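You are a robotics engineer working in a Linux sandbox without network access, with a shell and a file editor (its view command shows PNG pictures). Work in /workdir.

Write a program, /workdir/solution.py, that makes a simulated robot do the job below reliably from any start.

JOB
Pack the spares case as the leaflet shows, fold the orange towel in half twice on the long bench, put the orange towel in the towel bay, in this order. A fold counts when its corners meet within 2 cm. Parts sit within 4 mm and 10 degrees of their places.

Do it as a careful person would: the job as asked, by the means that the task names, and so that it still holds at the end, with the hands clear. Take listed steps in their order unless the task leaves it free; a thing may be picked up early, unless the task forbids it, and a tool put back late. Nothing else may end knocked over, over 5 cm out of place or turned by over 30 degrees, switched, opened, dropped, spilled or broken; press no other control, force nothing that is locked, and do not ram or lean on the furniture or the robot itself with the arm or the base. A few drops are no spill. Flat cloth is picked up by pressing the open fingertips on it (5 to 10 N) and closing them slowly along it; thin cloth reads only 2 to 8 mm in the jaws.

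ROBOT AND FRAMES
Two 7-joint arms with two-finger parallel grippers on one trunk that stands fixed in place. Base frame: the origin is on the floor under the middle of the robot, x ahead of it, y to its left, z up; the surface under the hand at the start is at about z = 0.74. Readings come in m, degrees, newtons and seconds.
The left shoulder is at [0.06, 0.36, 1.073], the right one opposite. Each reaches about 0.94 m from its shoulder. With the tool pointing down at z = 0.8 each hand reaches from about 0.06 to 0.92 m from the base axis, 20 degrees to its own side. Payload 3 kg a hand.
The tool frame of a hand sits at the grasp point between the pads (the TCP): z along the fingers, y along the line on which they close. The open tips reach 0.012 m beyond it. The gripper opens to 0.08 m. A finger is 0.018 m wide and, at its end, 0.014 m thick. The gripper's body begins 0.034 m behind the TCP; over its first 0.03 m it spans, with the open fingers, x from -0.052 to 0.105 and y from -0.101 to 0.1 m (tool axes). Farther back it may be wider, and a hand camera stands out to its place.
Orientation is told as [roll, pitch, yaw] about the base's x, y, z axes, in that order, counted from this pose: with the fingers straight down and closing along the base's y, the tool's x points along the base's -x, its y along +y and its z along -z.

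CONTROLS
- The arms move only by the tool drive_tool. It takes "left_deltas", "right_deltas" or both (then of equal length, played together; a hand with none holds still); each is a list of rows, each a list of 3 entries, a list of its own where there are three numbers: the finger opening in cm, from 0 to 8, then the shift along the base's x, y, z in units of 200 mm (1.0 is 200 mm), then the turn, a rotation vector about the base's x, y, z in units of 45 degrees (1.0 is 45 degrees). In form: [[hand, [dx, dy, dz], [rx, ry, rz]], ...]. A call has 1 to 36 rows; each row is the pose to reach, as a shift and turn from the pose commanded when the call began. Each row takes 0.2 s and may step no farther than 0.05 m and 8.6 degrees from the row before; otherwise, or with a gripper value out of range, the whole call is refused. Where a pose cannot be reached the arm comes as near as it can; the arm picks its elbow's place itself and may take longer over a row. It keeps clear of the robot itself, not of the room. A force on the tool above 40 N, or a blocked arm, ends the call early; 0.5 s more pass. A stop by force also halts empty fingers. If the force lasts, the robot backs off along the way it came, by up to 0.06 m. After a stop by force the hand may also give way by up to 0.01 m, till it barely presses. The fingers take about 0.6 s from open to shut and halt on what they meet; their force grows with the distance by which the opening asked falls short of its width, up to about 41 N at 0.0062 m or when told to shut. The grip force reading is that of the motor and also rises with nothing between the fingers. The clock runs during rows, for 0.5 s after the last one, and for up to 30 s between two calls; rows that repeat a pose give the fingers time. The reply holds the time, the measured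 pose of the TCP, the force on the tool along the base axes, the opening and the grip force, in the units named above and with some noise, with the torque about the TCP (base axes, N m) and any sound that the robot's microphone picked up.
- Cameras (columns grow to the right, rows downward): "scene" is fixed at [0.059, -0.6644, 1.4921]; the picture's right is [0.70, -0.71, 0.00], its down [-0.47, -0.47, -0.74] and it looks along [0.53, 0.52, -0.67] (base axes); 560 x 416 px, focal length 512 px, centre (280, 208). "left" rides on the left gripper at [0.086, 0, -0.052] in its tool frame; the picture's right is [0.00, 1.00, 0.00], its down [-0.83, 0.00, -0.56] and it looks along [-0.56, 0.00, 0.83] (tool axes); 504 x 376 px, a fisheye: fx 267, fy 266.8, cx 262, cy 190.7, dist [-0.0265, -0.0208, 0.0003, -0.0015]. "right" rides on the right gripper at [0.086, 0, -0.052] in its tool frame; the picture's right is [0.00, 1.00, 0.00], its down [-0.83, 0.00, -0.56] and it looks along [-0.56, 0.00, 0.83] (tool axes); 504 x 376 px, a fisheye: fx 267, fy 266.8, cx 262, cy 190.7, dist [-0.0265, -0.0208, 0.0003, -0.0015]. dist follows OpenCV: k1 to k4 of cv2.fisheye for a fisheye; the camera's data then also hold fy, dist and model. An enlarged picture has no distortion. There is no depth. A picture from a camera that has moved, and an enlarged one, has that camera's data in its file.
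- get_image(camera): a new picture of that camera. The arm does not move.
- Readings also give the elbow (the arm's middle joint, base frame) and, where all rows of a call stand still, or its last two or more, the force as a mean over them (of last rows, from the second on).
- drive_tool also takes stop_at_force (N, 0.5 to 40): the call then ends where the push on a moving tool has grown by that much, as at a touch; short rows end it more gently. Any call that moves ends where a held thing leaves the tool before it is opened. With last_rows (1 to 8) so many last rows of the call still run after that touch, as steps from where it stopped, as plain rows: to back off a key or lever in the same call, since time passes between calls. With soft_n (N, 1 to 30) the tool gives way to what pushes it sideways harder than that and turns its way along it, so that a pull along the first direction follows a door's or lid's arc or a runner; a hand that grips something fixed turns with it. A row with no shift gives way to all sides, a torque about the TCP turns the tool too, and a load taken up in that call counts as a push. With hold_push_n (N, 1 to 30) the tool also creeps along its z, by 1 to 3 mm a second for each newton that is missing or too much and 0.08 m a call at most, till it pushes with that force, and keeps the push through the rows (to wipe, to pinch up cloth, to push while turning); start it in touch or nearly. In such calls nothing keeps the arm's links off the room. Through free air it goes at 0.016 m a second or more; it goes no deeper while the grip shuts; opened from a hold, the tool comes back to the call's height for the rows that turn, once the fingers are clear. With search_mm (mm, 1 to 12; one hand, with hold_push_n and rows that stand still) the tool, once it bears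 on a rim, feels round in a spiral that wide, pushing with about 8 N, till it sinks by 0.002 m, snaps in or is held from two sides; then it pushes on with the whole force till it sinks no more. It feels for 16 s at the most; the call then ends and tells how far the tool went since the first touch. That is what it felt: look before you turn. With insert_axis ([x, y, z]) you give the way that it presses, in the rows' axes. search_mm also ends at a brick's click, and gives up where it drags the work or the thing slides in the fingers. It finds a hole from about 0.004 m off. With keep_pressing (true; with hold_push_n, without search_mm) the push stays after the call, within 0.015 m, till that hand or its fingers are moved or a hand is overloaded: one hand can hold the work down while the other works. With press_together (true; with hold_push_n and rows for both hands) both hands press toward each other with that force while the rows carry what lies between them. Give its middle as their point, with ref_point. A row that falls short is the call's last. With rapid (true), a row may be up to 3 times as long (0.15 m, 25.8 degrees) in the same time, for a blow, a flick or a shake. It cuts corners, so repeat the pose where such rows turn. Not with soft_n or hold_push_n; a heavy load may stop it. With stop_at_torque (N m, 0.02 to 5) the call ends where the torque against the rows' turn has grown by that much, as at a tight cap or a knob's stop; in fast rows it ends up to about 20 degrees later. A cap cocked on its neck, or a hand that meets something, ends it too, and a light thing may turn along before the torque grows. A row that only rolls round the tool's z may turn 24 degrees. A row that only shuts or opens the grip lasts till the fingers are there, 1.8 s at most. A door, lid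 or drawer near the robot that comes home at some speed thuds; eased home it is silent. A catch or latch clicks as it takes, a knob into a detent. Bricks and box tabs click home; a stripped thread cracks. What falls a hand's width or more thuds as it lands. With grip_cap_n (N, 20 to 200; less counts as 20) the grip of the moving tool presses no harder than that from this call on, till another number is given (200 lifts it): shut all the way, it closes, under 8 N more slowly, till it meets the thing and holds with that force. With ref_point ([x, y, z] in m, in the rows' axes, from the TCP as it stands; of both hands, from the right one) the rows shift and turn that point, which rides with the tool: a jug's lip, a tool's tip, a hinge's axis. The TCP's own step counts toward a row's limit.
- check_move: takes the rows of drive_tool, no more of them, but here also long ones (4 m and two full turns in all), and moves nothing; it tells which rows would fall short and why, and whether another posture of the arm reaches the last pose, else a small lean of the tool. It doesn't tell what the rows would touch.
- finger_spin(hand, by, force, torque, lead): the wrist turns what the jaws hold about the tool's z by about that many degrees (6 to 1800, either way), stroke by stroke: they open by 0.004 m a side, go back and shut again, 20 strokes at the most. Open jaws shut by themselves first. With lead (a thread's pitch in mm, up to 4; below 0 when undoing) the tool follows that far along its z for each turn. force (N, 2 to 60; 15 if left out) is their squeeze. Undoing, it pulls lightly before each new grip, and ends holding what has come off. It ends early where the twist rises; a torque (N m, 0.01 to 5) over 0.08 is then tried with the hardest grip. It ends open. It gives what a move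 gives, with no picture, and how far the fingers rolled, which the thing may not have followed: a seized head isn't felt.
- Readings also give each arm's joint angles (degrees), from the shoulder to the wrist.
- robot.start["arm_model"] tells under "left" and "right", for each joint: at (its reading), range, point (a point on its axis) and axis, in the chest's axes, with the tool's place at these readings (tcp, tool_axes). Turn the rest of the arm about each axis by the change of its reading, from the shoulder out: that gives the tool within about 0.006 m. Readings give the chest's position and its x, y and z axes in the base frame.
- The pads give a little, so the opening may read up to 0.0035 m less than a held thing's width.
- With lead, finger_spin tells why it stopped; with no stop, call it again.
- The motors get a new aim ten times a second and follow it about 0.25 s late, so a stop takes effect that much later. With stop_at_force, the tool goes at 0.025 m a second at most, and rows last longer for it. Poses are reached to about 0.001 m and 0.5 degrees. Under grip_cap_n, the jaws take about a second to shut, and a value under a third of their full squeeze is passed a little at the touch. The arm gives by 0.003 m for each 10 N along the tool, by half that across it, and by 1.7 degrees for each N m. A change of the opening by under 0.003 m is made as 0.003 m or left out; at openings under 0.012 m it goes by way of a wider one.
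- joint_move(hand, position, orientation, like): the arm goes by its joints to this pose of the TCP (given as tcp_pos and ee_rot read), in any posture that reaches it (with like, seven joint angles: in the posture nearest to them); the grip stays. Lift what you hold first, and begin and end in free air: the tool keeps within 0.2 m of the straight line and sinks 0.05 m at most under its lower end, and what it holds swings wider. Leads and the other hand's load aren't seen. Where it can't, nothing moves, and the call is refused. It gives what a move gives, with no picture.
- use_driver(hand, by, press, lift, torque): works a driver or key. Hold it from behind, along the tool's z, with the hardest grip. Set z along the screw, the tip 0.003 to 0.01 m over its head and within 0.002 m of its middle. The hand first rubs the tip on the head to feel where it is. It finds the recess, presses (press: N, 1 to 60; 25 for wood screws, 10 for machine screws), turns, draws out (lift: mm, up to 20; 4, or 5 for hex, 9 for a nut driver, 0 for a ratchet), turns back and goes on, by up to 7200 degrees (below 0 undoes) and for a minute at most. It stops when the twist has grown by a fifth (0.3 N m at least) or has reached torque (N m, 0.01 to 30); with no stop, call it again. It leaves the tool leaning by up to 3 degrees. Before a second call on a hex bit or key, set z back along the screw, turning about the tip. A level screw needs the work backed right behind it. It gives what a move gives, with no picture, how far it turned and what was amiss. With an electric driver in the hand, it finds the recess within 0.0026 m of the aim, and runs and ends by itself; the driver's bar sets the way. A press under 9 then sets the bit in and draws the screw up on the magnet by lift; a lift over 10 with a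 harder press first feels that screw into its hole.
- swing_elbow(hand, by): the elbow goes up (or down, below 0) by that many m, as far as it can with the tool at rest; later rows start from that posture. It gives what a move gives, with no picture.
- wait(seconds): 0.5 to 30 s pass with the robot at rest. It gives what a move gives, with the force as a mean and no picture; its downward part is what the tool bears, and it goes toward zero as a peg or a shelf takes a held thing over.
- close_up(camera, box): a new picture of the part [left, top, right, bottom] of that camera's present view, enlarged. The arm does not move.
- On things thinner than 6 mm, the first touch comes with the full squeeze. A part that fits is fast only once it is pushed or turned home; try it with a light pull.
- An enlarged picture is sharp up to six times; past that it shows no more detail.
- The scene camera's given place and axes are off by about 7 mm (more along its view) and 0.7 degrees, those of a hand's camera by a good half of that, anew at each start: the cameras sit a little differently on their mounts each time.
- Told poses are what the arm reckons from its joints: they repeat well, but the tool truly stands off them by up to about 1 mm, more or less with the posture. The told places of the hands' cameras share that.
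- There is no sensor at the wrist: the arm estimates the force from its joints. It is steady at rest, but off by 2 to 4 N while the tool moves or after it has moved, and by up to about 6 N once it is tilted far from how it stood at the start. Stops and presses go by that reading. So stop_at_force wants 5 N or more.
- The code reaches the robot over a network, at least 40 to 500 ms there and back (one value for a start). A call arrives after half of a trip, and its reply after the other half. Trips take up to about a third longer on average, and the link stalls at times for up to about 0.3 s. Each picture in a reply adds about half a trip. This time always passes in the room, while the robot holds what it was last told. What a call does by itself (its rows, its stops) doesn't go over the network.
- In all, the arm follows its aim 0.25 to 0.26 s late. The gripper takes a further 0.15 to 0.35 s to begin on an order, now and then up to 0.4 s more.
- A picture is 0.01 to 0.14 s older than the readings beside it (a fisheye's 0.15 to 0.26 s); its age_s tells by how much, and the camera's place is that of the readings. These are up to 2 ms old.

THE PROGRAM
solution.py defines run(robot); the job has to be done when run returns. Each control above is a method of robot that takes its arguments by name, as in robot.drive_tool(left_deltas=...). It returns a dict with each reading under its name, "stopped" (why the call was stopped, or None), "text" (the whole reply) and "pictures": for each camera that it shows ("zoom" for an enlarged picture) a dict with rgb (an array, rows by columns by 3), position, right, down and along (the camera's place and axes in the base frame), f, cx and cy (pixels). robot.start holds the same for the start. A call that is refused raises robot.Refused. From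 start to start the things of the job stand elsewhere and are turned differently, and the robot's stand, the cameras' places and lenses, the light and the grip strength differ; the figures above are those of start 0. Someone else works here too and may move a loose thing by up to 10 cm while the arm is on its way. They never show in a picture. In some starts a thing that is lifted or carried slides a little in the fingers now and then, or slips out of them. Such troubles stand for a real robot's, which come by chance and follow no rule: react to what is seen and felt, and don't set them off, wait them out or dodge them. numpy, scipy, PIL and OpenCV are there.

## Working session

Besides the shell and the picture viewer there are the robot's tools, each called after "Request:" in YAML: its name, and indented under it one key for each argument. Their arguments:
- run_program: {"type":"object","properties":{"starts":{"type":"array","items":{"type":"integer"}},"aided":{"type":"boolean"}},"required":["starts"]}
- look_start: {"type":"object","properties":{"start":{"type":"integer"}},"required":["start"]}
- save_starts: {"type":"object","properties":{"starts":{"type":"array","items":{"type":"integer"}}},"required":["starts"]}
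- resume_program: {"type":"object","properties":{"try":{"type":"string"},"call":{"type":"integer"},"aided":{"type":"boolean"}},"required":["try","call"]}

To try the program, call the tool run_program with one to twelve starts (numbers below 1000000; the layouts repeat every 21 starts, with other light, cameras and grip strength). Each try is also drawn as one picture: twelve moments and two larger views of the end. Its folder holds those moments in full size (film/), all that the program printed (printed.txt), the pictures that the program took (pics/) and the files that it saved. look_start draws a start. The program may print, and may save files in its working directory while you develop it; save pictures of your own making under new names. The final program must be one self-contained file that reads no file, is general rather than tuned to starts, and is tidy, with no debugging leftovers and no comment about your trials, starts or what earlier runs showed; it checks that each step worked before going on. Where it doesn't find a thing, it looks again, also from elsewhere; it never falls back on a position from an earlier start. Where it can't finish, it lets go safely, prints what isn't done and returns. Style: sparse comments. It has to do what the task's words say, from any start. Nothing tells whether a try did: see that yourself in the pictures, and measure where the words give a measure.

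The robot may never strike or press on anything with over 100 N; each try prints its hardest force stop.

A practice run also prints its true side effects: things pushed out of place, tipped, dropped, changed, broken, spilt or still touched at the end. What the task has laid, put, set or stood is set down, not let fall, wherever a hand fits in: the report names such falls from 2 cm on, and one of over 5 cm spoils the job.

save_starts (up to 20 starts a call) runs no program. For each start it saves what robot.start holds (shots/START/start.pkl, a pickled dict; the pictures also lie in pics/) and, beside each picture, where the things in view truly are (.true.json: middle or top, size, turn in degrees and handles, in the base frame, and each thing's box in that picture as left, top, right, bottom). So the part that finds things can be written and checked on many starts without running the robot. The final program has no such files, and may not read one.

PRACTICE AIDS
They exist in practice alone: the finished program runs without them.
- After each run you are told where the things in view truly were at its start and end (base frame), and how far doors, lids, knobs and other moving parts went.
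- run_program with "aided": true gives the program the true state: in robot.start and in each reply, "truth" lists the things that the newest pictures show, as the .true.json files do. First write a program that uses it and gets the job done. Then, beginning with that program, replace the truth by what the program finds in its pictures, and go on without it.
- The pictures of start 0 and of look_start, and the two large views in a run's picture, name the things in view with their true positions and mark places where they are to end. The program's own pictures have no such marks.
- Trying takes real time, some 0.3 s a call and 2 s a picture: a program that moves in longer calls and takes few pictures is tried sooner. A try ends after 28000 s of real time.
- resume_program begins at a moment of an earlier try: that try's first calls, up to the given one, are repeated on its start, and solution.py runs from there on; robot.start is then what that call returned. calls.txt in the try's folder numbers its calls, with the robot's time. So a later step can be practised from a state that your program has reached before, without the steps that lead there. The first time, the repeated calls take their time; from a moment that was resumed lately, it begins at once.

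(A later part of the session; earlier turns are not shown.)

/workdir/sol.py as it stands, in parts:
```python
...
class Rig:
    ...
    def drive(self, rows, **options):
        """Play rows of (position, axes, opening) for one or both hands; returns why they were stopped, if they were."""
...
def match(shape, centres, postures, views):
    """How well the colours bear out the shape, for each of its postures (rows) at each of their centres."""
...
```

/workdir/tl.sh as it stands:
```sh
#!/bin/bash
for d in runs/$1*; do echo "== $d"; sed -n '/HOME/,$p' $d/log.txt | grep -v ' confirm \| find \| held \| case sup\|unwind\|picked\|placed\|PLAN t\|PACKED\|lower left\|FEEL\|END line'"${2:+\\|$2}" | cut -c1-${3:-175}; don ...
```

```bash
cd /workdir && for s in 57 43; do ./tl.sh 106_start$s '  ph \|spread_by\|lift True' 150 | cut -c1-150; done; for s in 46 54 60 51 59; do grep -B3 -A2 'LOOK 2' runs/106_start$s/log.txt | grep -v 'ph ' | cut -c1-170; done
```

```text
== runs/106_start57
[26] HOME (array([ 0.564, -0.004,  0.74 ]), np.float64(134.84016238321004))
[33] LOOK 1 t=82 [0.689 0.07 ] sides [125 146 126 233] stray 51 TRUE d [ 67  73 103 134 175 194] z [ 3 13 31  8]
[38]   lay to [ 0.598 -0.004] 187 sense -1 span 0.00
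[49] LOOK 1 t=142 [ 0.604 -0.043] sides [278 275 232 228] stray 23 TRUE d [185 197 234 257 276 373] z [3 4 3 3]
[57]   lay to [ 0.562 -0.018] 135 sense -1 span 0.24
[69] LOOK 1 t=196 [ 0.555 -0.025] sides [261 280 283 275] stray 5 TRUE d [255 277 279 279 384 386] z [3 6 3 3]
[75]   lay to [ 0.562 -0.018] 135 sense -1 span 0.24
[86] LOOK 1 t=244 [ 0.559 -0.021] sides [277 278 279 277] stray 5 TRUE d [276 276 276 278 390 392] z [3 6 3 3]
[86]   plan cost 1.03 way 135 end -135
[86]   FLAT sil-true [[0, 3], [1, 0]]
[86]   ARC ['l', 'r'] camera v 0 pitch -11 roll 25
[100] LOOK 2 t=279 [0.512 0.024] sides [281 134 283 137] stray 9 TRUE d [  9  15 265 271 278 285] z [14  5  3 16]
[104]   STRIP est [[9, -9], [14, 6]] gap 13.2 TRUE [[6, -6], [13, 6]] A moved [[1, -8], [-1, -5]] err [[-3, 0], [0, -3], [1, 0], [1, 0]]
[104]   ARC ['l'] camera v 1 pitch 0 roll 38
[118] LOOK 4 t=322 [ 0.458 -0.03 ] sides [143 134 131 134] stray 5 TRUE d [ 6  8  9 11 12 16] z [ 9  4 26 17]
[120]   STACK est [[15, -6], [11, 1], [0, -3]] gap 16.4 16.4 TRUE [[5, -6], [11, -6], [-6, -7]] gap 16.3 A'-aim [0, 1] A moved [6, 0]
[120] FOLDED t=326
[140] LOOK 4 t=378 [ 0.927 -0.327] sides [128 151 111 142] stray 8 TRUE d [ 3  3  5 11 14 17] z [15  9 29 20]
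[140]   in_bay True
[142]   STACK est [[12, -6], [15, 7], [-3, -3]] gap 20.6 20.6 TRUE [[-5, 1], [-3, -1], [-17, -1]] gap 16.6
[146]   lay to [ 0.598 -0.004] 187 sense -1 span 0.00
[150]   put_away False
[156] LOOK 1 t=420 [ 0.578 -0.006] sides [258 211 109 307] stray 62 TRUE d [ 89 135 189 202 240 286] z [ 3 19 32 13]
[163]   lay to [ 0.577 -0.018] 135 sense -1 span 0.18
[174] LOOK 1 t=479 [ 0.548 -0.04 ] sides [268 249 265 245] stray 49 TRUE d [194 258 259 264 318 368] z [  3   7  17 -28]
[181]   lay to [0.578 0.013] 135 sense 1 span 0.24
[182]   SHORT move_both [('left', 'row 15: the arm would meet the other arm; short by 0.021 m and 1.0 degrees')]
[183]   SHORT move_both [('left', 'row 1: the arm would meet the other arm; short by 0.018 m and 1.0 degrees')]
[193] LOOK 1 t=530 [0.576 0.012] sides [262 279 268 261] stray 17 TRUE d [252 276 276 280 383 383] z [3 6 3 3]
[199]   lay to [0.578 0.013] 135 sense 1 span 0.24
[210] LOOK 1 t=584 [0.582 0.021] sides [281 279 269 271] stray 6 TRUE d [262 272 278 279 383 388] z [3 5 6 3]
[210]   plan cost 1.33 way 137 end 45
[216]   lay to [0.578 0.013] 135 sense 1 span 0.24
[228] LOOK 1 t=642 [0.583 0.016] sides [272 276 281 277] stray 5 TRUE d [272 274 276 277 387 391] z [3 5 3 4]
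[228]   plan cost 1.34 way 134 end -136
[235]   lay to [0.578 0.013] 135 sense 1 span 0.24
[246] LOOK 1 t=695 [0.58  0.016] sides [276 278 275 277] stray 5 TRUE d [269 275 276 279 387 390] z [3 5 3 4]
[246]   plan cost 1.32 way 135 end -137
[252]   lay to [0.578 0.013] 135 sense 1 span 0.24
[263] LOOK 1 t=746 [0.583 0.016] sides [280 278 275 280] stray 6 TRUE d [273 275 276 278 388 391] z [3 5 3 4]
[263]   plan cost 1.26 way 135 end 44
[270]   lay to [0.578 0.013] 135 sense 1 span 0.24
[281] LOOK 1 t=794 [0.582 0.017] sides [280 276 278 280] stray 5 TRUE d [274 276 276 277 390 391] z [3 5 5 4]
[281]   plan cost 1.25 way 135 end 44
[282] END towel TRUE d [274 276 276 277 390 391] z [3 5 5 4] t 802.5 real 1347.040546655655
== runs/106_start43
[26] HOME (array([ 0.54 , -0.124,  0.74 ]), np.float64(89.96845363896568))
[33] LOOK 1 t=74 [ 0.653 -0.135] sides [139 175 182 252] stray 47 TRUE d [ 68 102 134 163 243 249] z [ 3 12 42  3]
[37]   lay to [ 0.537 -0.137] 38 sense -1 span 0.00
[47] LOOK 1 t=124 [ 0.548 -0.138] sides [158 298 117 288] stray 78 TRUE d [ 53 141 169 170 179 321] z [3 5 3 3]
[54]   lay to [ 0.551 -0.115] 90 sense 1 span 0.13
[65] LOOK 1 t=185 [ 0.558 -0.096] sides [257 204 261 208] stray 27 TRUE d [166 173 216 219 273 344] z [3 5 3 5]
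[71]   lay to [ 0.544 -0.13 ] 90 sense -1 span 0.24
[83] LOOK 1 t=236 [ 0.543 -0.132] sides [276 278 276 278] stray 15 TRUE d [273 275 276 278 389 390] z [3 3 3 6]
[89]   lay to [ 0.544 -0.13 ] 90 sense -1 span 0.24
[100] LOOK 1 t=288 [ 0.542 -0.13 ] sides [271 274 279 278] stray 18 TRUE d [268 273 274 278 386 387] z [3 3 3 6]
[106]   lay to [ 0.544 -0.13 ] 90 sense -1 span 0.24
[118] LOOK 1 t=342 [ 0.543 -0.129] sides [273 275 277 279] stray 21 TRUE d [272 275 275 277 387 390] z [3 3 3 6]
[125]   lay to [ 0.581 -0.13 ] 90 sense 1 span 0.24
[136] LOOK 1 t=399 [ 0.585 -0.131] sides [272 286 278 272] stray 15 TRUE d [263 275 276 279 386 387] z [3 4 3 3]
[142]   lay to [ 0.581 -0.13 ] 90 sense 1 span 0.24
[153] LOOK 1 t=452 [ 0.586 -0.129] sides [276 279 279 276] stray 20 TRUE d [275 275 276 277 388 392] z [3 4 3 3]
[159]   lay to [ 0.581 -0.13 ] 90 sense 1 span 0.24
[164]   lay to [ 0.537 -0.138] 142 sense -1 span 0.00
[174] LOOK 1 t=515 [ 0.54  -0.169] sides [209  15 348 242] stray 55 TRUE d [115 157 178 211 222 263] z [23  3  5  3]
[183]   lift False [('l', [0.488, -0.096], 0.0043), ('r', [0.666, -0.156], 0.0)]
[190] LOOK 1 t=561 [ 0.537 -0.17 ] sides [205  29 383 251] stray 61 TRUE d [116 163 182 211 218 268] z [20  3  7  3]
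[196]   lay to [ 0.544 -0.13 ] 90 sense -1 span 0.16
[207] LOOK 1 t=616 [ 0.546 -0.157] sides [276 271 268 275] stray 7 TRUE d [267 269 273 275 382 385] z [ 6  3 11  4]
[207]   plan cost 0.92 way 180 end 91
[207]   FLAT sil-true [[2, -2], [2, -2]]
[207]   ARC ['l', 'r'] camera v -0 pitch 0 roll 33
[222] LOOK 2 t=658 [ 0.477 -0.155] sides [280 131 278 133] stray 6 TRUE d [  6   9 268 273 274 279] z [ 6 13 10  7]
[226]   STRIP est [[5, -7], [6, -3]] gap 19.0 TRUE [[6, -7], [5, -3]] A moved [[5, -9], [-1, 1]] err [[0, -2], [-1, -2], [0, -2], [-1, -2]]
[234]   lay to [ 0.544 -0.13 ] 90 sense -1 span 0.24
[239] FOLD FAILED t=715
[246] LOOK 1 t=728 [ 0.541 -0.134] sides [275 271 279 280] stray 5 TRUE d [270 275 275 277 386 390] z [4 5 5 3]
[246]   plan cost 0.83 way -179 end 90
[246]   FLAT sil-true [[4, -1], [2, -1]]
[246]   ARC ['l', 'r'] camera v 0 pitch 0 roll 33
[260] LOOK 2 t=769 [ 0.475 -0.128] sides [149 285 130 288] stray 15 TRUE d [ 16  26 261 272 277 288] z [15  6  4 17]
[264]   STRIP est [[11, -24], [15, -1]] gap 26.6 TRUE [[11, -24], [16, 0]] A moved [[-2, -1], [-4, -6]] err [[-1, -2], [-1, -1], [-1, -3], [0, -2]]
[271] END towel TRUE d [ 16  32 256 264 264 274] z [10  9  5 12] t 802.9 real 1291.6361541748047
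[135]   ARC ['l', 'r'] camera v -0 pitch 0 roll 25
[137]   unwind left True [ 14   0   0 145   0  32 -86] -> [ 14   0   0 145   0  32 -86] 1.7s
[140]   lift True [('l', [0.516, 0.176], 0.0044), ('r', [0.484, -0.031], 0.004)]
[150] LOOK 2 t=395 [0.683 0.045] sides [277 120 284 142] stray 5 TRUE d [ 13  71 256 267 275 287] z [ 3 21 19  8]
[156]   STRIP est [[4, 4], [41, -42]] gap 45.6 TRUE [[13, -2], [30, -64]] A moved [[-2, 0], [-1, -8]] err [[8, -5], [-1, 2], [11, 26], [0, 4]]
[158]   unwind left True [ 10  33   1  94  -1  53 -88] -> [  5  33   7  94  -5  53 -86] 1.1s
--
[244]   FLAT sil-true [[3, -1], [2, 0]]
[244]   ARC ['l', 'r'] camera v 0 pitch 0 roll 25
[248]   lift True [('l', [0.517, 0.168], 0.0039), ('r', [0.485, -0.047], 0.0062)]
[258] LOOK 2 t=704 [0.684 0.043] sides [291 119 269 141] stray 15 TRUE d [ 47  82 254 257 271 281] z [48  3  3 28]
[264]   STRIP est [[-42, -41], [-6, 0]] gap 60.9 TRUE [[2, -82], [20, -43]] A moved [[-1, 7], [-4, -8]] err [[-1, 0], [-45, 41], [-21, 43], [4, 0]]
[270]   lift True [('l', [0.687, 0.103], 0.0042), ('r', [0.693, -0.081], 0.0042)]
[219]   FLAT sil-true [[3, 5], [1, 3]]
[219]   ARC ['l', 'r'] camera v -0 pitch 0 roll 33
[223]   lift True [('l', [0.43, -0.007], 0.0048), ('r', [0.419, -0.219], 0.0044)]
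[233] LOOK 2 t=603 [ 0.618 -0.115] sides [275 141 279 136] stray 10 TRUE d [ 15  30 270 270 279 281] z [12  3  3  3]
[237]   STRIP est [[0, 13], [11, 29]] gap 32.3 TRUE [[1, 15], [11, 28]] A moved [[0, -6], [-1, -12]] err [[1, 3], [0, 1], [0, 2], [0, 1]]
[243]   lift True [('l', [0.651, -0.003], 0.0041), ('r', [0.656, -0.225], 0.0044)]
--
[272]   ARC ['l', 'r'] camera v 0 pitch -11 roll 33
[274]   unwind right True [-95  33  99 149 -47  48 -55] -> [ 11  -7  -3 153  -1  34 -87] 4.2s
[277]   lift True [('l', [0.444, -0.018], 0.0044), ('r', [0.472, -0.233], 0.0044)]
[287] LOOK 2 t=742 [ 0.639 -0.103] sides [141 283 126 281] stray 17 TRUE d [ 14  22 258 269 270 282] z [ 3 16 16  4]
[291]   STRIP est [[12, -21], [13, -6]] gap 24.0 TRUE [[12, -19], [12, -8]] A moved [[2, 4], [-2, 5]] err [[-1, 5], [-1, 3], [2, 2], [0, 1]]
[303]   lift False [('l', [0.654, 0.002], 0.0044), ('r', [0.684, -0.192], 0.0)]
[275]   ARC ['l', 'r'] camera v 0 pitch 0 roll 25
[277]   unwind right True [-100   18  115  152  -26   42  -50] -> [ 20  -8  -2 153  -2  39 -67] 4.3s
[280]   lift True [('l', [0.446, 0.05], 0.0042), ('r', [0.443, -0.166], 0.0056)]
[290] LOOK 2 t=763 [ 0.627 -0.073] sides [280 135 276 130] stray 7 TRUE d [ 36  62 266 270 270 282] z [ 6  3 34 19]
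[294]   STRIP est [[4, -24], [38, -40]] gap 42.1 TRUE [[5, -62], [7, -36]] A moved [[3, 0], [-1, -1]] err [[0, 0], [-1, 39], [32, -4], [0, 0]]
[302] END towel TRUE d [ 36  72 266 266 275 285] z [ 6  3 30 32] t 800.8 real 1313.4987375736237
[66]   ARC ['l', 'r'] camera v 0 pitch 0 roll 33
[70]   lift True [('l', [0.642, 0.117], 0.0046), ('r', [0.679, -0.095], 0.0045)]
[75]   unwind left True [ 39 -54 -66 138 -49  77   0] -> [-38 -18   0 141   0  57 -38] 3.3s
[81] LOOK 2 t=220 [ 0.48  -0.025] sides [134 286 137 280] stray 11 TRUE d [  9  10 269 275 279 285] z [13 11  3  3]
[85]   STRIP est [[9, -9], [11, -1]] gap 14.0 TRUE [[6, -7], [10, 1]] A moved [[-2, -1], [-2, -7]] err [[-2, -2], [1, -3], [1, -3], [0, -1]]
[85]   ARC ['r'] camera v 1 pitch -22 roll 38
--
[241]   ARC ['l', 'r'] camera v -0 pitch 0 roll 33
[243]   unwind right True [ -52  -18   76  150   31   35 -107] -> [ 20  -6   0 152   0  30 -84] 4.1s
[246]   lift True [('l', [0.411, 0.067], 0.0046), ('r', [0.468, -0.145], 0.0043)]
[256] LOOK 2 t=732 [0.618 0.002] sides [135 279 129 281] stray 10 TRUE d [  8  25 259 267 273 281] z [15 13  3  3]
[260]   STRIP est [[15, -21], [1, 7]] gap 25.6 TRUE [[14, -22], [8, -2]] A moved [[-1, 7], [-1, -2]] err [[-1, 0], [0, 1], [-7, 2], [-1, -7]]
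[266]   lift True [('l', [0.626, 0.12], 0.0083), ('r', [0.662, -0.11], 0.0087)]
[131]   FLAT sil-true [[2, 4], [1, 3]]
[131]   ARC ['l', 'r'] camera v 0 pitch 0 roll 25
[135]   lift True [('l', [0.45, 0.012], 0.0043), ('r', [0.448, -0.203], 0.0043)]
[145] LOOK 2 t=380 [ 0.633 -0.095] sides [135 282 142 287] stray 9 TRUE d [ 10  18 259 269 274 284] z [ 3  4 14 13]
[149]   STRIP est [[14, -10], [11, 3]] gap 17.3 TRUE [[15, -10], [10, 3]] A moved [[0, 0], [0, 1]] err [[0, 1], [-1, 1], [0, 1], [-1, 1]]
[149]   ARC ['r'] camera v -1 pitch 0 roll 38
--
[279]   FLAT sil-true [[0, 1], [2, 1]]
[279]   ARC ['l', 'r'] camera v 0 pitch -11 roll 33
[283]   lift True [('l', [0.441, -0.002], 0.0065), ('r', [0.456, -0.218], 0.0062)]
[293] LOOK 2 t=756 [ 0.633 -0.097] sides [137 280 141 289] stray 7 TRUE d [ 11  11 265 275 276 285] z [ 3  3 15 12]
[297]   STRIP est [[11, -3], [11, 1]] gap 14.1 TRUE [[9, -5], [11, 1]] A moved [[3, -4], [0, -1]] err [[-2, -2], [0, 0], [0, 0], [0, 0]]
[297]   ARC ['r'] camera v -1 pitch -11 roll 38
```

```bash
cd /workdir && python3 tmp/seq.py 106_start60 106_start54:0:190 106_start56:0:100
```

```text
(no output)
```

View /workdir/tmp/o.png

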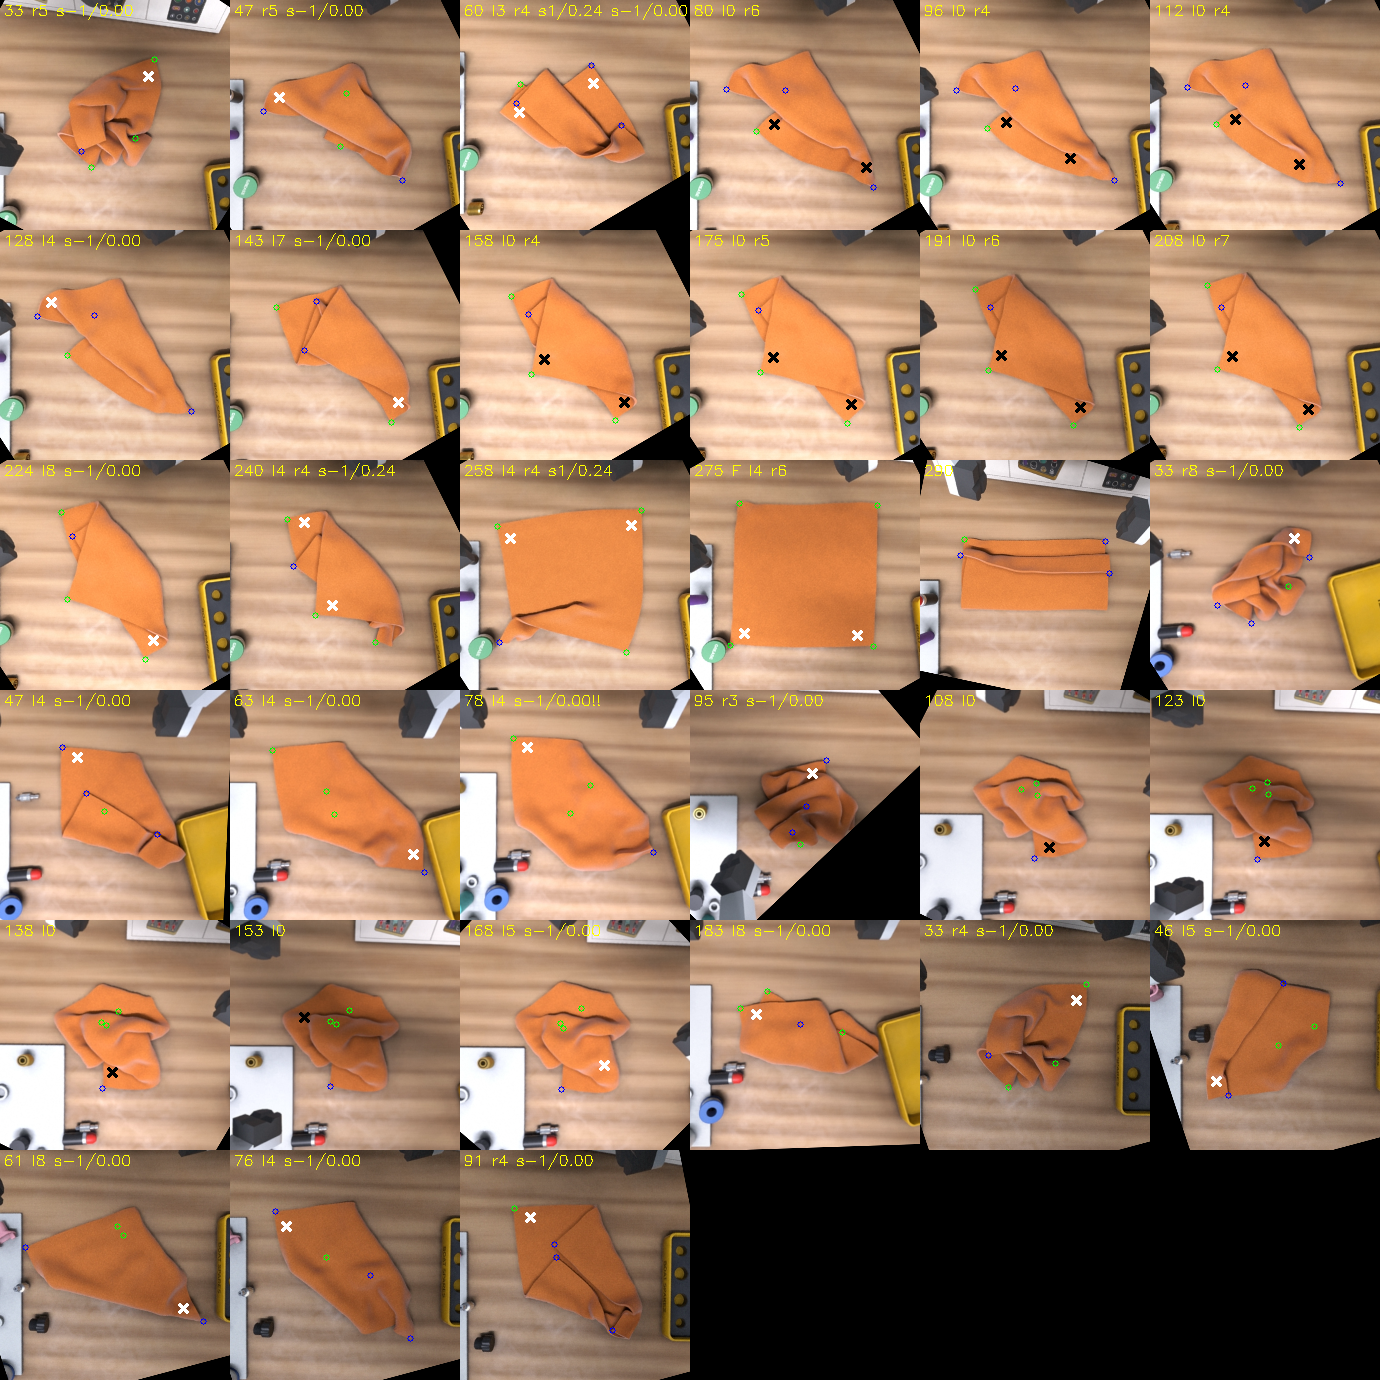

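```bash
cd /workdir && sed -n '/^\[8[2-9]\]\|^\[9[0-1]\]/p' runs/106_start60/drive.txt | cut -c1-420 | head -30; head -c 1500 runs/106_start60/drive.txt; cat devtail.py | head -60
```

```text
1 1.4 1 [('l', 4, [0.5278, 0.194, 1.008], [-0.1, 0.0, 0.0], [0.0, -0.1, 0.0], 0.08, 0.1, [14.6, -4.3, 4.9, 133.5, 0.5, 50.7, 19.1]), ('r', 4, [0.519, -0.2203, 1.0479], [0.0, 0.0, 0.0], [0.0, -0.1, 0.1], 0.08, 0.1, [11.3, -10.1, 5.4, 133.6, 1.1, 56.4, 16.1])] {}  
4 3.8 4 [('l', 4, [0.5278, 0.194, 1.008], [-0.1, 0.0, 0.0], [-0.1, -0.1, 0.0], 0.045, 0.0, [14.6, -4.3, 4.9, 133.5, 0.5, 50.7, 19.1]), ('r', 4, [0.519, -0.2203, 1.0479], [0.0, 0.0, 0.0], [-0.1, -0.1, -0.1], 0.045, 0.0, [11.3, -10.1, 5.4, 133.6, 1.1, 56.4, 16.1])] {}  
7 6.5 8 [('l', 4, [0.5278, 0.194, 1.008], [-0.1, 0.0, 0.0], [-0.1, 0.0, 0.1], 0.01, 0.1, [14.6, -4.3, 4.9, 133.5, 0.5, 50.7, 19.1]), ('r', 4, [0.519, -0.2203, 1.0479], [0.0, 0.0, 0.0], [0.1, 0.1, 0.1], 0.01, 0.0, [11.3, -10.1, 5.4, 133.6, 1.1, 56.4, 16.1])] {}  
10 9.1 11 [('l', 3, [0.5278, 0.194, 1.008], [-0.1, 0.0, 0.0], [-0.1, -0.1, 0.2], 0.08, 0.0, [14.6, -4.3, 4.9, 133.5, 0.5, 50.7, 19.1]), ('r', 3, [0.519, -0.2203, 1.0479], [0.0, 0.0, 0.0], [0.0, 0.1, -0.1], 0.08, 0.0, [11.3, -10.1, 5.4, 133.6, 1.1, 56.4, 16.1])] {}  
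11 11.5 13 [('l', 7, [0.44, 0.2194, 1.1499], [-0.1, 19.9, 0.0], [-0.4, 1.7, 1.1], 0.08, 0.1, [14.0, -15.2, 2.8, 121.1, 6.4, 93.2, 15.9]), ('r', 7, [0.4398, -0.3399, 1.1502], [-0.2, 19.9, -0.3], [-1.9, 1.3, -1.8], 0.08, 0.0, [5.9, -18.9, -2.9, 124.5, 0.1, 94.2, 3.5])] {}  
14 13.9 16 [('l', 6, [0.5198, 0.1404, 1.1502], [0.1, -3.9, -0.1], [0.0, 0.7, 2.1], 0.08, 0.0, [16.1, -11.4, 9.3, 120.3, 0.1, 67.5, 25.1]), ('r', 6, [0.5199, -0.2598import pickle, time, sys
class Spy:
    """dev: logs calls, keeps truth, pickles views"""
    def __init__(s,r):
        s.r=r; s.start=r.start; s.Refused=r.Refused; s.T={}; s.n=0; s.upd(r.start)
        if not all(h in (r.start.get('pictures') or {}) for h in SIDE):
            got=[s.upd(r.get_image(camera=h)) for h in SIDE]; s.n=3; s.start={**r.wait(seconds=.5),'pictures':{**got[0]['pictures'],**got[1]['pictures']}}
    def upd(s,r):
        s.time=r.get('time_s',getattr(s,'time',0))
        for t in r.get('truth') or []: s.T[t['name']]=t
        return r
    def __getattr__(s,name):
        def f(**kw):
            r=s.upd(getattr(s.r,name)(**kw)); s.n+=1
            if name=='drive_tool':
                o={k:v for k,v in kw.items() if 'deltas' not in k}
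                print(s.n,r['time_s'],round(time.time()-T0),[(h[0],len(kw[h+'_deltas']),r[h+'_tcp_pos'],r[h+'_ee_rot'],r[h+'_wrist_force'],r[h+'_opening'],r[h+'_grip_force'],r[h+'_joint angles']) for h in SIDE if h+'_deltas' in kw],o,r['stopped'] or '',[l for l in r['text'].split('\n') if 'sound' in l or 'short' in l or 'heard' in l] or '',file=CALLS,flush=True)
            return r
        return f
CALLS=open('drive.txt','w'); LOG=open('log.txt','w'); VIEWS=open('views.pkl','wb'); SPY=[None]; T0=time.time()
def log(*a):
    with np.printoptions(precision=4 if "PREC" not in globals() else PREC,suppress=True,linewidth=200): print('[%d]'%SPY[0].n,*a,file=LOG,flush=True)
def spy(robot):
    SPY[0]=Spy(robot); return SPY[0]
_look=Rig.look
def _look2(self,hand,centre=None,radius=None,*a,**k):
    v=_look(self,hand,centre,radius,*a,**k); d=dict(v.data); d['rgb']=cv2.imencode('.jpg',v.rgb,[1,97,cv2.IMWRITE_JPEG_SAMPLING_FACTOR,cv2.IMWRITE_JPEG_SAMPLING_FACTOR_444])[1]
    v.n=SPY[0].n
    pickle.dump(dict(n=v.n,data=d,hand=hand,tool=v.tool,opening=v.opening,mount=self.mount[hand].copy(),centre=centre,radius=radius,truth=dict(SPY[0].T),by=sys._getframe(1).f_code.co_name),VIEWS); VIEWS.flush()
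    return v
Rig.look=_look2
```

```bash
cd /workdir && cat > tmp/e5.py <<'EOF'
import glob,re,sys,numpy as np
rows=[]
for d in sorted(glob.glob('/workdir/runs/10[356]_*')):
    C=[]
    for l in open(d+'/drive.txt'):
        m=re.match(r'(\d+) ([\d.]+) \d+ (\[.*?\)\]) (\{.*?\})(.*)',l)
        C.append((int(m.group(1)),{x[0]:x for x in eval(m.group(3))},eval(m.group(4)),m.group(5)))
    for i,(n,H,o,rest) in enumerate(C):
        if o.get('hold_push_n')==7 and i+1<len(C):
            for h,x in H.items():
                if x[5]>.03: continue
                j=i-1
                while j>0 and not (h in C[j][1] and not C[j][2]): j-=1
                touch=[C[k][1][h] for k in range(j+1,i) if h in C[k][1]]
                nx=C[i+1][1].get(h)
                if touch and nx: rows.append((d[-11:],n,h,len(H),C[j][1][h][4][2],touch[-1][2][2],touch[-1][4][2],x[2][2],x[4][2],x[5],nx[5],nx[4][2],x[3]))
for r in rows:
    if r[10]<.002: print(r[0],r[1],r[2],r[3],'free fz %.1f touch z %.4f fz %.1f | shut z %.4f fz %.1f g %.4f | lifted g %.4f fz %.1f'%r[4:12],r[12])
G=np.array([r[4:12] for r in rows if r[10]>=.002]); np.set_printoptions(suppress=True,precision=4,linewidth=200); print(len(G)); print(np.percentile(G,[5,25,50,75,95],axis=0))
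EOF
python3 tmp/e5.py
```

```text
103_start16 439 l 1 free fz -0.6 touch z 0.7608 fz 4.4 | shut z 0.7598 fz 6.2 g 0.0000 | lifted g 0.0000 fz 1.0 [0.2, 16.2, 140.3]
103_start17 328 r 1 free fz -0.3 touch z 0.7708 fz -0.9 | shut z 0.7647 fz 2.7 g 0.0176 | lifted g 0.0000 fz 6.7 [0.0, 0.1, 135.0]
103_start17 329 r 1 free fz -0.3 touch z 0.7647 fz 2.7 | shut z 0.7629 fz 6.7 g 0.0000 | lifted g 0.0000 fz -0.7 [-0.3, 0.1, 134.7]
103_start18 283 l 2 free fz -0.3 touch z 0.7610 fz 2.8 | shut z 0.7586 fz 6.8 g 0.0000 | lifted g 0.0000 fz -1.2 [-0.3, -0.2, -50.2]
103_start18 433 l 1 free fz -3.9 touch z 0.7639 fz -0.8 | shut z 0.7611 fz 7.3 g 0.0000 | lifted g 0.0000 fz -2.9 [0.6, 0.1, -162.1]
/103_start2 411 l 1 free fz -1.7 touch z 0.7596 fz 2.6 | shut z 0.7585 fz 6.0 g 0.0000 | lifted g 0.0000 fz 1.6 [-0.2, 0.2, -154.8]
/103_start6 292 r 2 free fz -1.3 touch z 0.7575 fz -0.4 | shut z 0.7566 fz 8.4 g 0.0024 | lifted g 0.0000 fz -1.6 [-0.1, -7.7, 106.6]
105_start21 243 l 2 free fz 0.8 touch z 0.7595 fz 4.3 | shut z 0.7586 fz 7.0 g 0.0000 | lifted g 0.0000 fz 1.2 [-0.3, 0.4, -120.1]
105_start22 459 l 2 free fz -0.7 touch z 0.7618 fz 3.1 | shut z 0.7603 fz 7.1 g 0.0000 | lifted g 0.0000 fz -1.4 [0.4, -0.2, -119.2]
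105_start29 336 l 1 free fz -0.3 touch z 0.7609 fz 1.8 | shut z 0.7590 fz 6.8 g 0.0000 | lifted g 0.0000 fz 0.0 [-0.2, 8.2, 164.0]
105_start29 399 l 2 free fz -1.2 touch z 0.7588 fz 2.2 | shut z 0.7578 fz 7.0 g 0.0007 | lifted g 0.0000 fz -0.2 [0.1, -0.2, -91.3]
105_start31 314 r 1 free fz -1.7 touch z 0.7569 fz 0.7 | shut z 0.7562 fz 6.6 g 0.0030 | lifted g 0.0016 fz 0.6 [0.1, 0.4, 158.4]
105_start31 329 l 2 free fz -0.9 touch z 0.7626 fz 3.4 | shut z 0.7608 fz 6.8 g 0.0000 | lifted g 0.0000 fz 0.3 [-0.1, -0.2, -21.9]
105_start33 251 r 2 free fz -0.4 touch z 0.7618 fz 2.7 | shut z 0.7595 fz 7.0 g 0.0018 | lifted g 0.0000 fz 0.5 [0.1, -8.0, 57.0]
105_start35 306 l 1 free fz 0.0 touch z 0.7613 fz 2.8 | shut z 0.7597 fz 6.9 g 0.0000 | lifted g 0.0000 fz -1.2 [-0.2, -0.4, -21.9]
105_start35 396 l 1 free fz -1.0 touch z 0.7653 fz 1.5 | shut z 0.7626 fz 7.4 g 0.0000 | lifted g 0.0000 fz -1.4 [0.1, 8.0, 165.1]
106_start43 179 r 2 free fz -0.5 touch z 0.7569 fz 3.5 | shut z 0.7562 fz 6.7 g 0.0000 | lifted g 0.0000 fz -0.1 [-0.1, -18.0, 161.1]
106_start45 274 r 2 free fz 0.6 touch z 0.7585 fz 2.1 | shut z 0.7582 fz 6.9 g 0.0042 | lifted g 0.0000 fz -1.2 [0.0, -7.8, 32.0]
106_start46 162 r 2 free fz -0.4 touch z 0.7631 fz 4.4 | shut z 0.7606 fz 7.5 g 0.0000 | lifted g 0.0000 fz 0.9 [-0.4, -0.3, 79.8]
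106_start51 162 l 2 free fz -0.3 touch z 0.7713 fz 2.2 | shut z 0.7671 fz 6.9 g 0.0013 | lifted g 0.0008 fz -1.0 [0.3, -8.1, -39.0]
106_start53 131 l 2 free fz -1.3 touch z 0.7611 fz 0.9 | shut z 0.7621 fz 1.3 g 0.0273 | lifted g 0.0000 fz -0.9 [-0.2, -7.3, -151.5]
106_start54 112 l 1 free fz -0.4 touch z 0.7609 fz 2.8 | shut z 0.7589 fz 7.2 g 0.0000 | lifted g 0.0000 fz -0.4 [-0.1, 0.0, 8.3]
106_start54 127 l 1 free fz 1.6 touch z 0.7686 fz 3.9 | shut z 0.7663 fz 7.1 g 0.0000 | lifted g 0.0000 fz -0.4 [0.3, 0.1, -87.0]
106_start54 142 l 1 free fz -0.7 touch z 0.7679 fz 2.0 | shut z 0.7653 fz 7.4 g 0.0000 | lifted g 0.0000 fz -1.7 [0.1, -0.2, -96.5]
106_start54 157 l 1 free fz 0.7 touch z 0.7599 fz 3.1 | shut z 0.7590 fz 7.3 g 0.0000 | lifted g 0.0000 fz -0.3 [-0.4, -0.1, 22.0]
106_start54 299 r 2 free fz -0.6 touch z 0.7710 fz -0.8 | shut z 0.7594 fz 7.1 g 0.0000 | lifted g 0.0000 fz -1.3 [-0.4, 0.1, -175.1]
106_start56 145 l 2 free fz -0.4 touch z 0.7568 fz 1.6 | shut z 0.7561 fz 7.1 g 0.0037 | lifted g 0.0000 fz 0.6 [0.3, 8.3, 174.1]
106_start59 51 l 2 free fz 1.0 touch z 0.7670 fz 4.2 | shut z 0.7658 fz 7.1 g 0.0019 | lifted g 0.0000 fz 0.4 [-0.3, 16.5, 95.2]
106_start59 234 l 1 free fz 0.3 touch z 0.7631 fz 2.1 | shut z 0.7604 fz 6.2 g 0.0000 | lifted g 0.0000 fz 0.2 [-0.1, 0.3, -115.7]
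106_start60 85 l 2 free fz 3.3 touch z 0.7649 fz 4.7 | shut z 0.7641 fz 7.1 g 0.0000 | lifted g 0.0000 fz 1.7 [0.5, -8.3, -132.6]
106_start60 101 l 2 free fz 0.5 touch z 0.7655 fz 4.0 | shut z 0.7639 fz 7.1 g 0.0000 | lifted g 0.0000 fz 2.2 [0.6, -7.8, -135.4]
106_start60 117 l 2 free fz 1.7 touch z 0.7647 fz 4.1 | shut z 0.7632 fz 7.0 g 0.0000 | lifted g 0.0000 fz 2.0 [0.8, -7.9, -139.6]
106_start60 164 l 2 free fz 4.0 touch z 0.7641 fz 4.4 | shut z 0.7616 fz 7.1 g 0.0000 | lifted g 0.0000 fz 2.6 [0.7, -8.3, -100.7]
106_start60 180 l 2 free fz 3.4 touch z 0.7630 fz 4.7 | shut z 0.7613 fz 6.0 g 0.0000 | lifted g 0.0000 fz 2.0 [0.4, -8.1, -102.3]
106_start60 197 l 2 free fz 3.0 touch z 0.7621 fz 5.3 | shut z 0.7611 fz 6.6 g 0.0000 | lifted g 0.0000 fz 1.5 [1.0, -7.8, -105.6]
106_start60 213 l 2 free fz 2.0 touch z 0.7612 fz 6.0 | shut z 0.7596 fz 7.0 g 0.0000 | lifted g 0.0000 fz 1.9 [0.6, -7.9, -107.8]
106_start60 299 l 2 free fz 0.9 touch z 0.7629 fz 4.3 | shut z 0.7618 fz 6.8 g 0.0000 | lifted g 0.0000 fz 2.5 [0.5, -0.5, -90.4]
562
[[-1.9     0.7564  0.8     0.7558  5.9     0.0038  0.0034 -2.1   ]
 [-0.6     0.7569  1.9     0.7563  6.8     0.0042  0.0041 -1.    ]
 [ 0.1     0.7576  2.6     0.757   7.      0.0045  0.0044 -0.2   ]
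 [ 0.9     0.7603  3.5     0.7594  7.3     0.0068  0.0053  0.6   ]
 [ 2.1     0.767   4.795   0.7656  8.1     0.0096  0.0088  2.095 ]]
```

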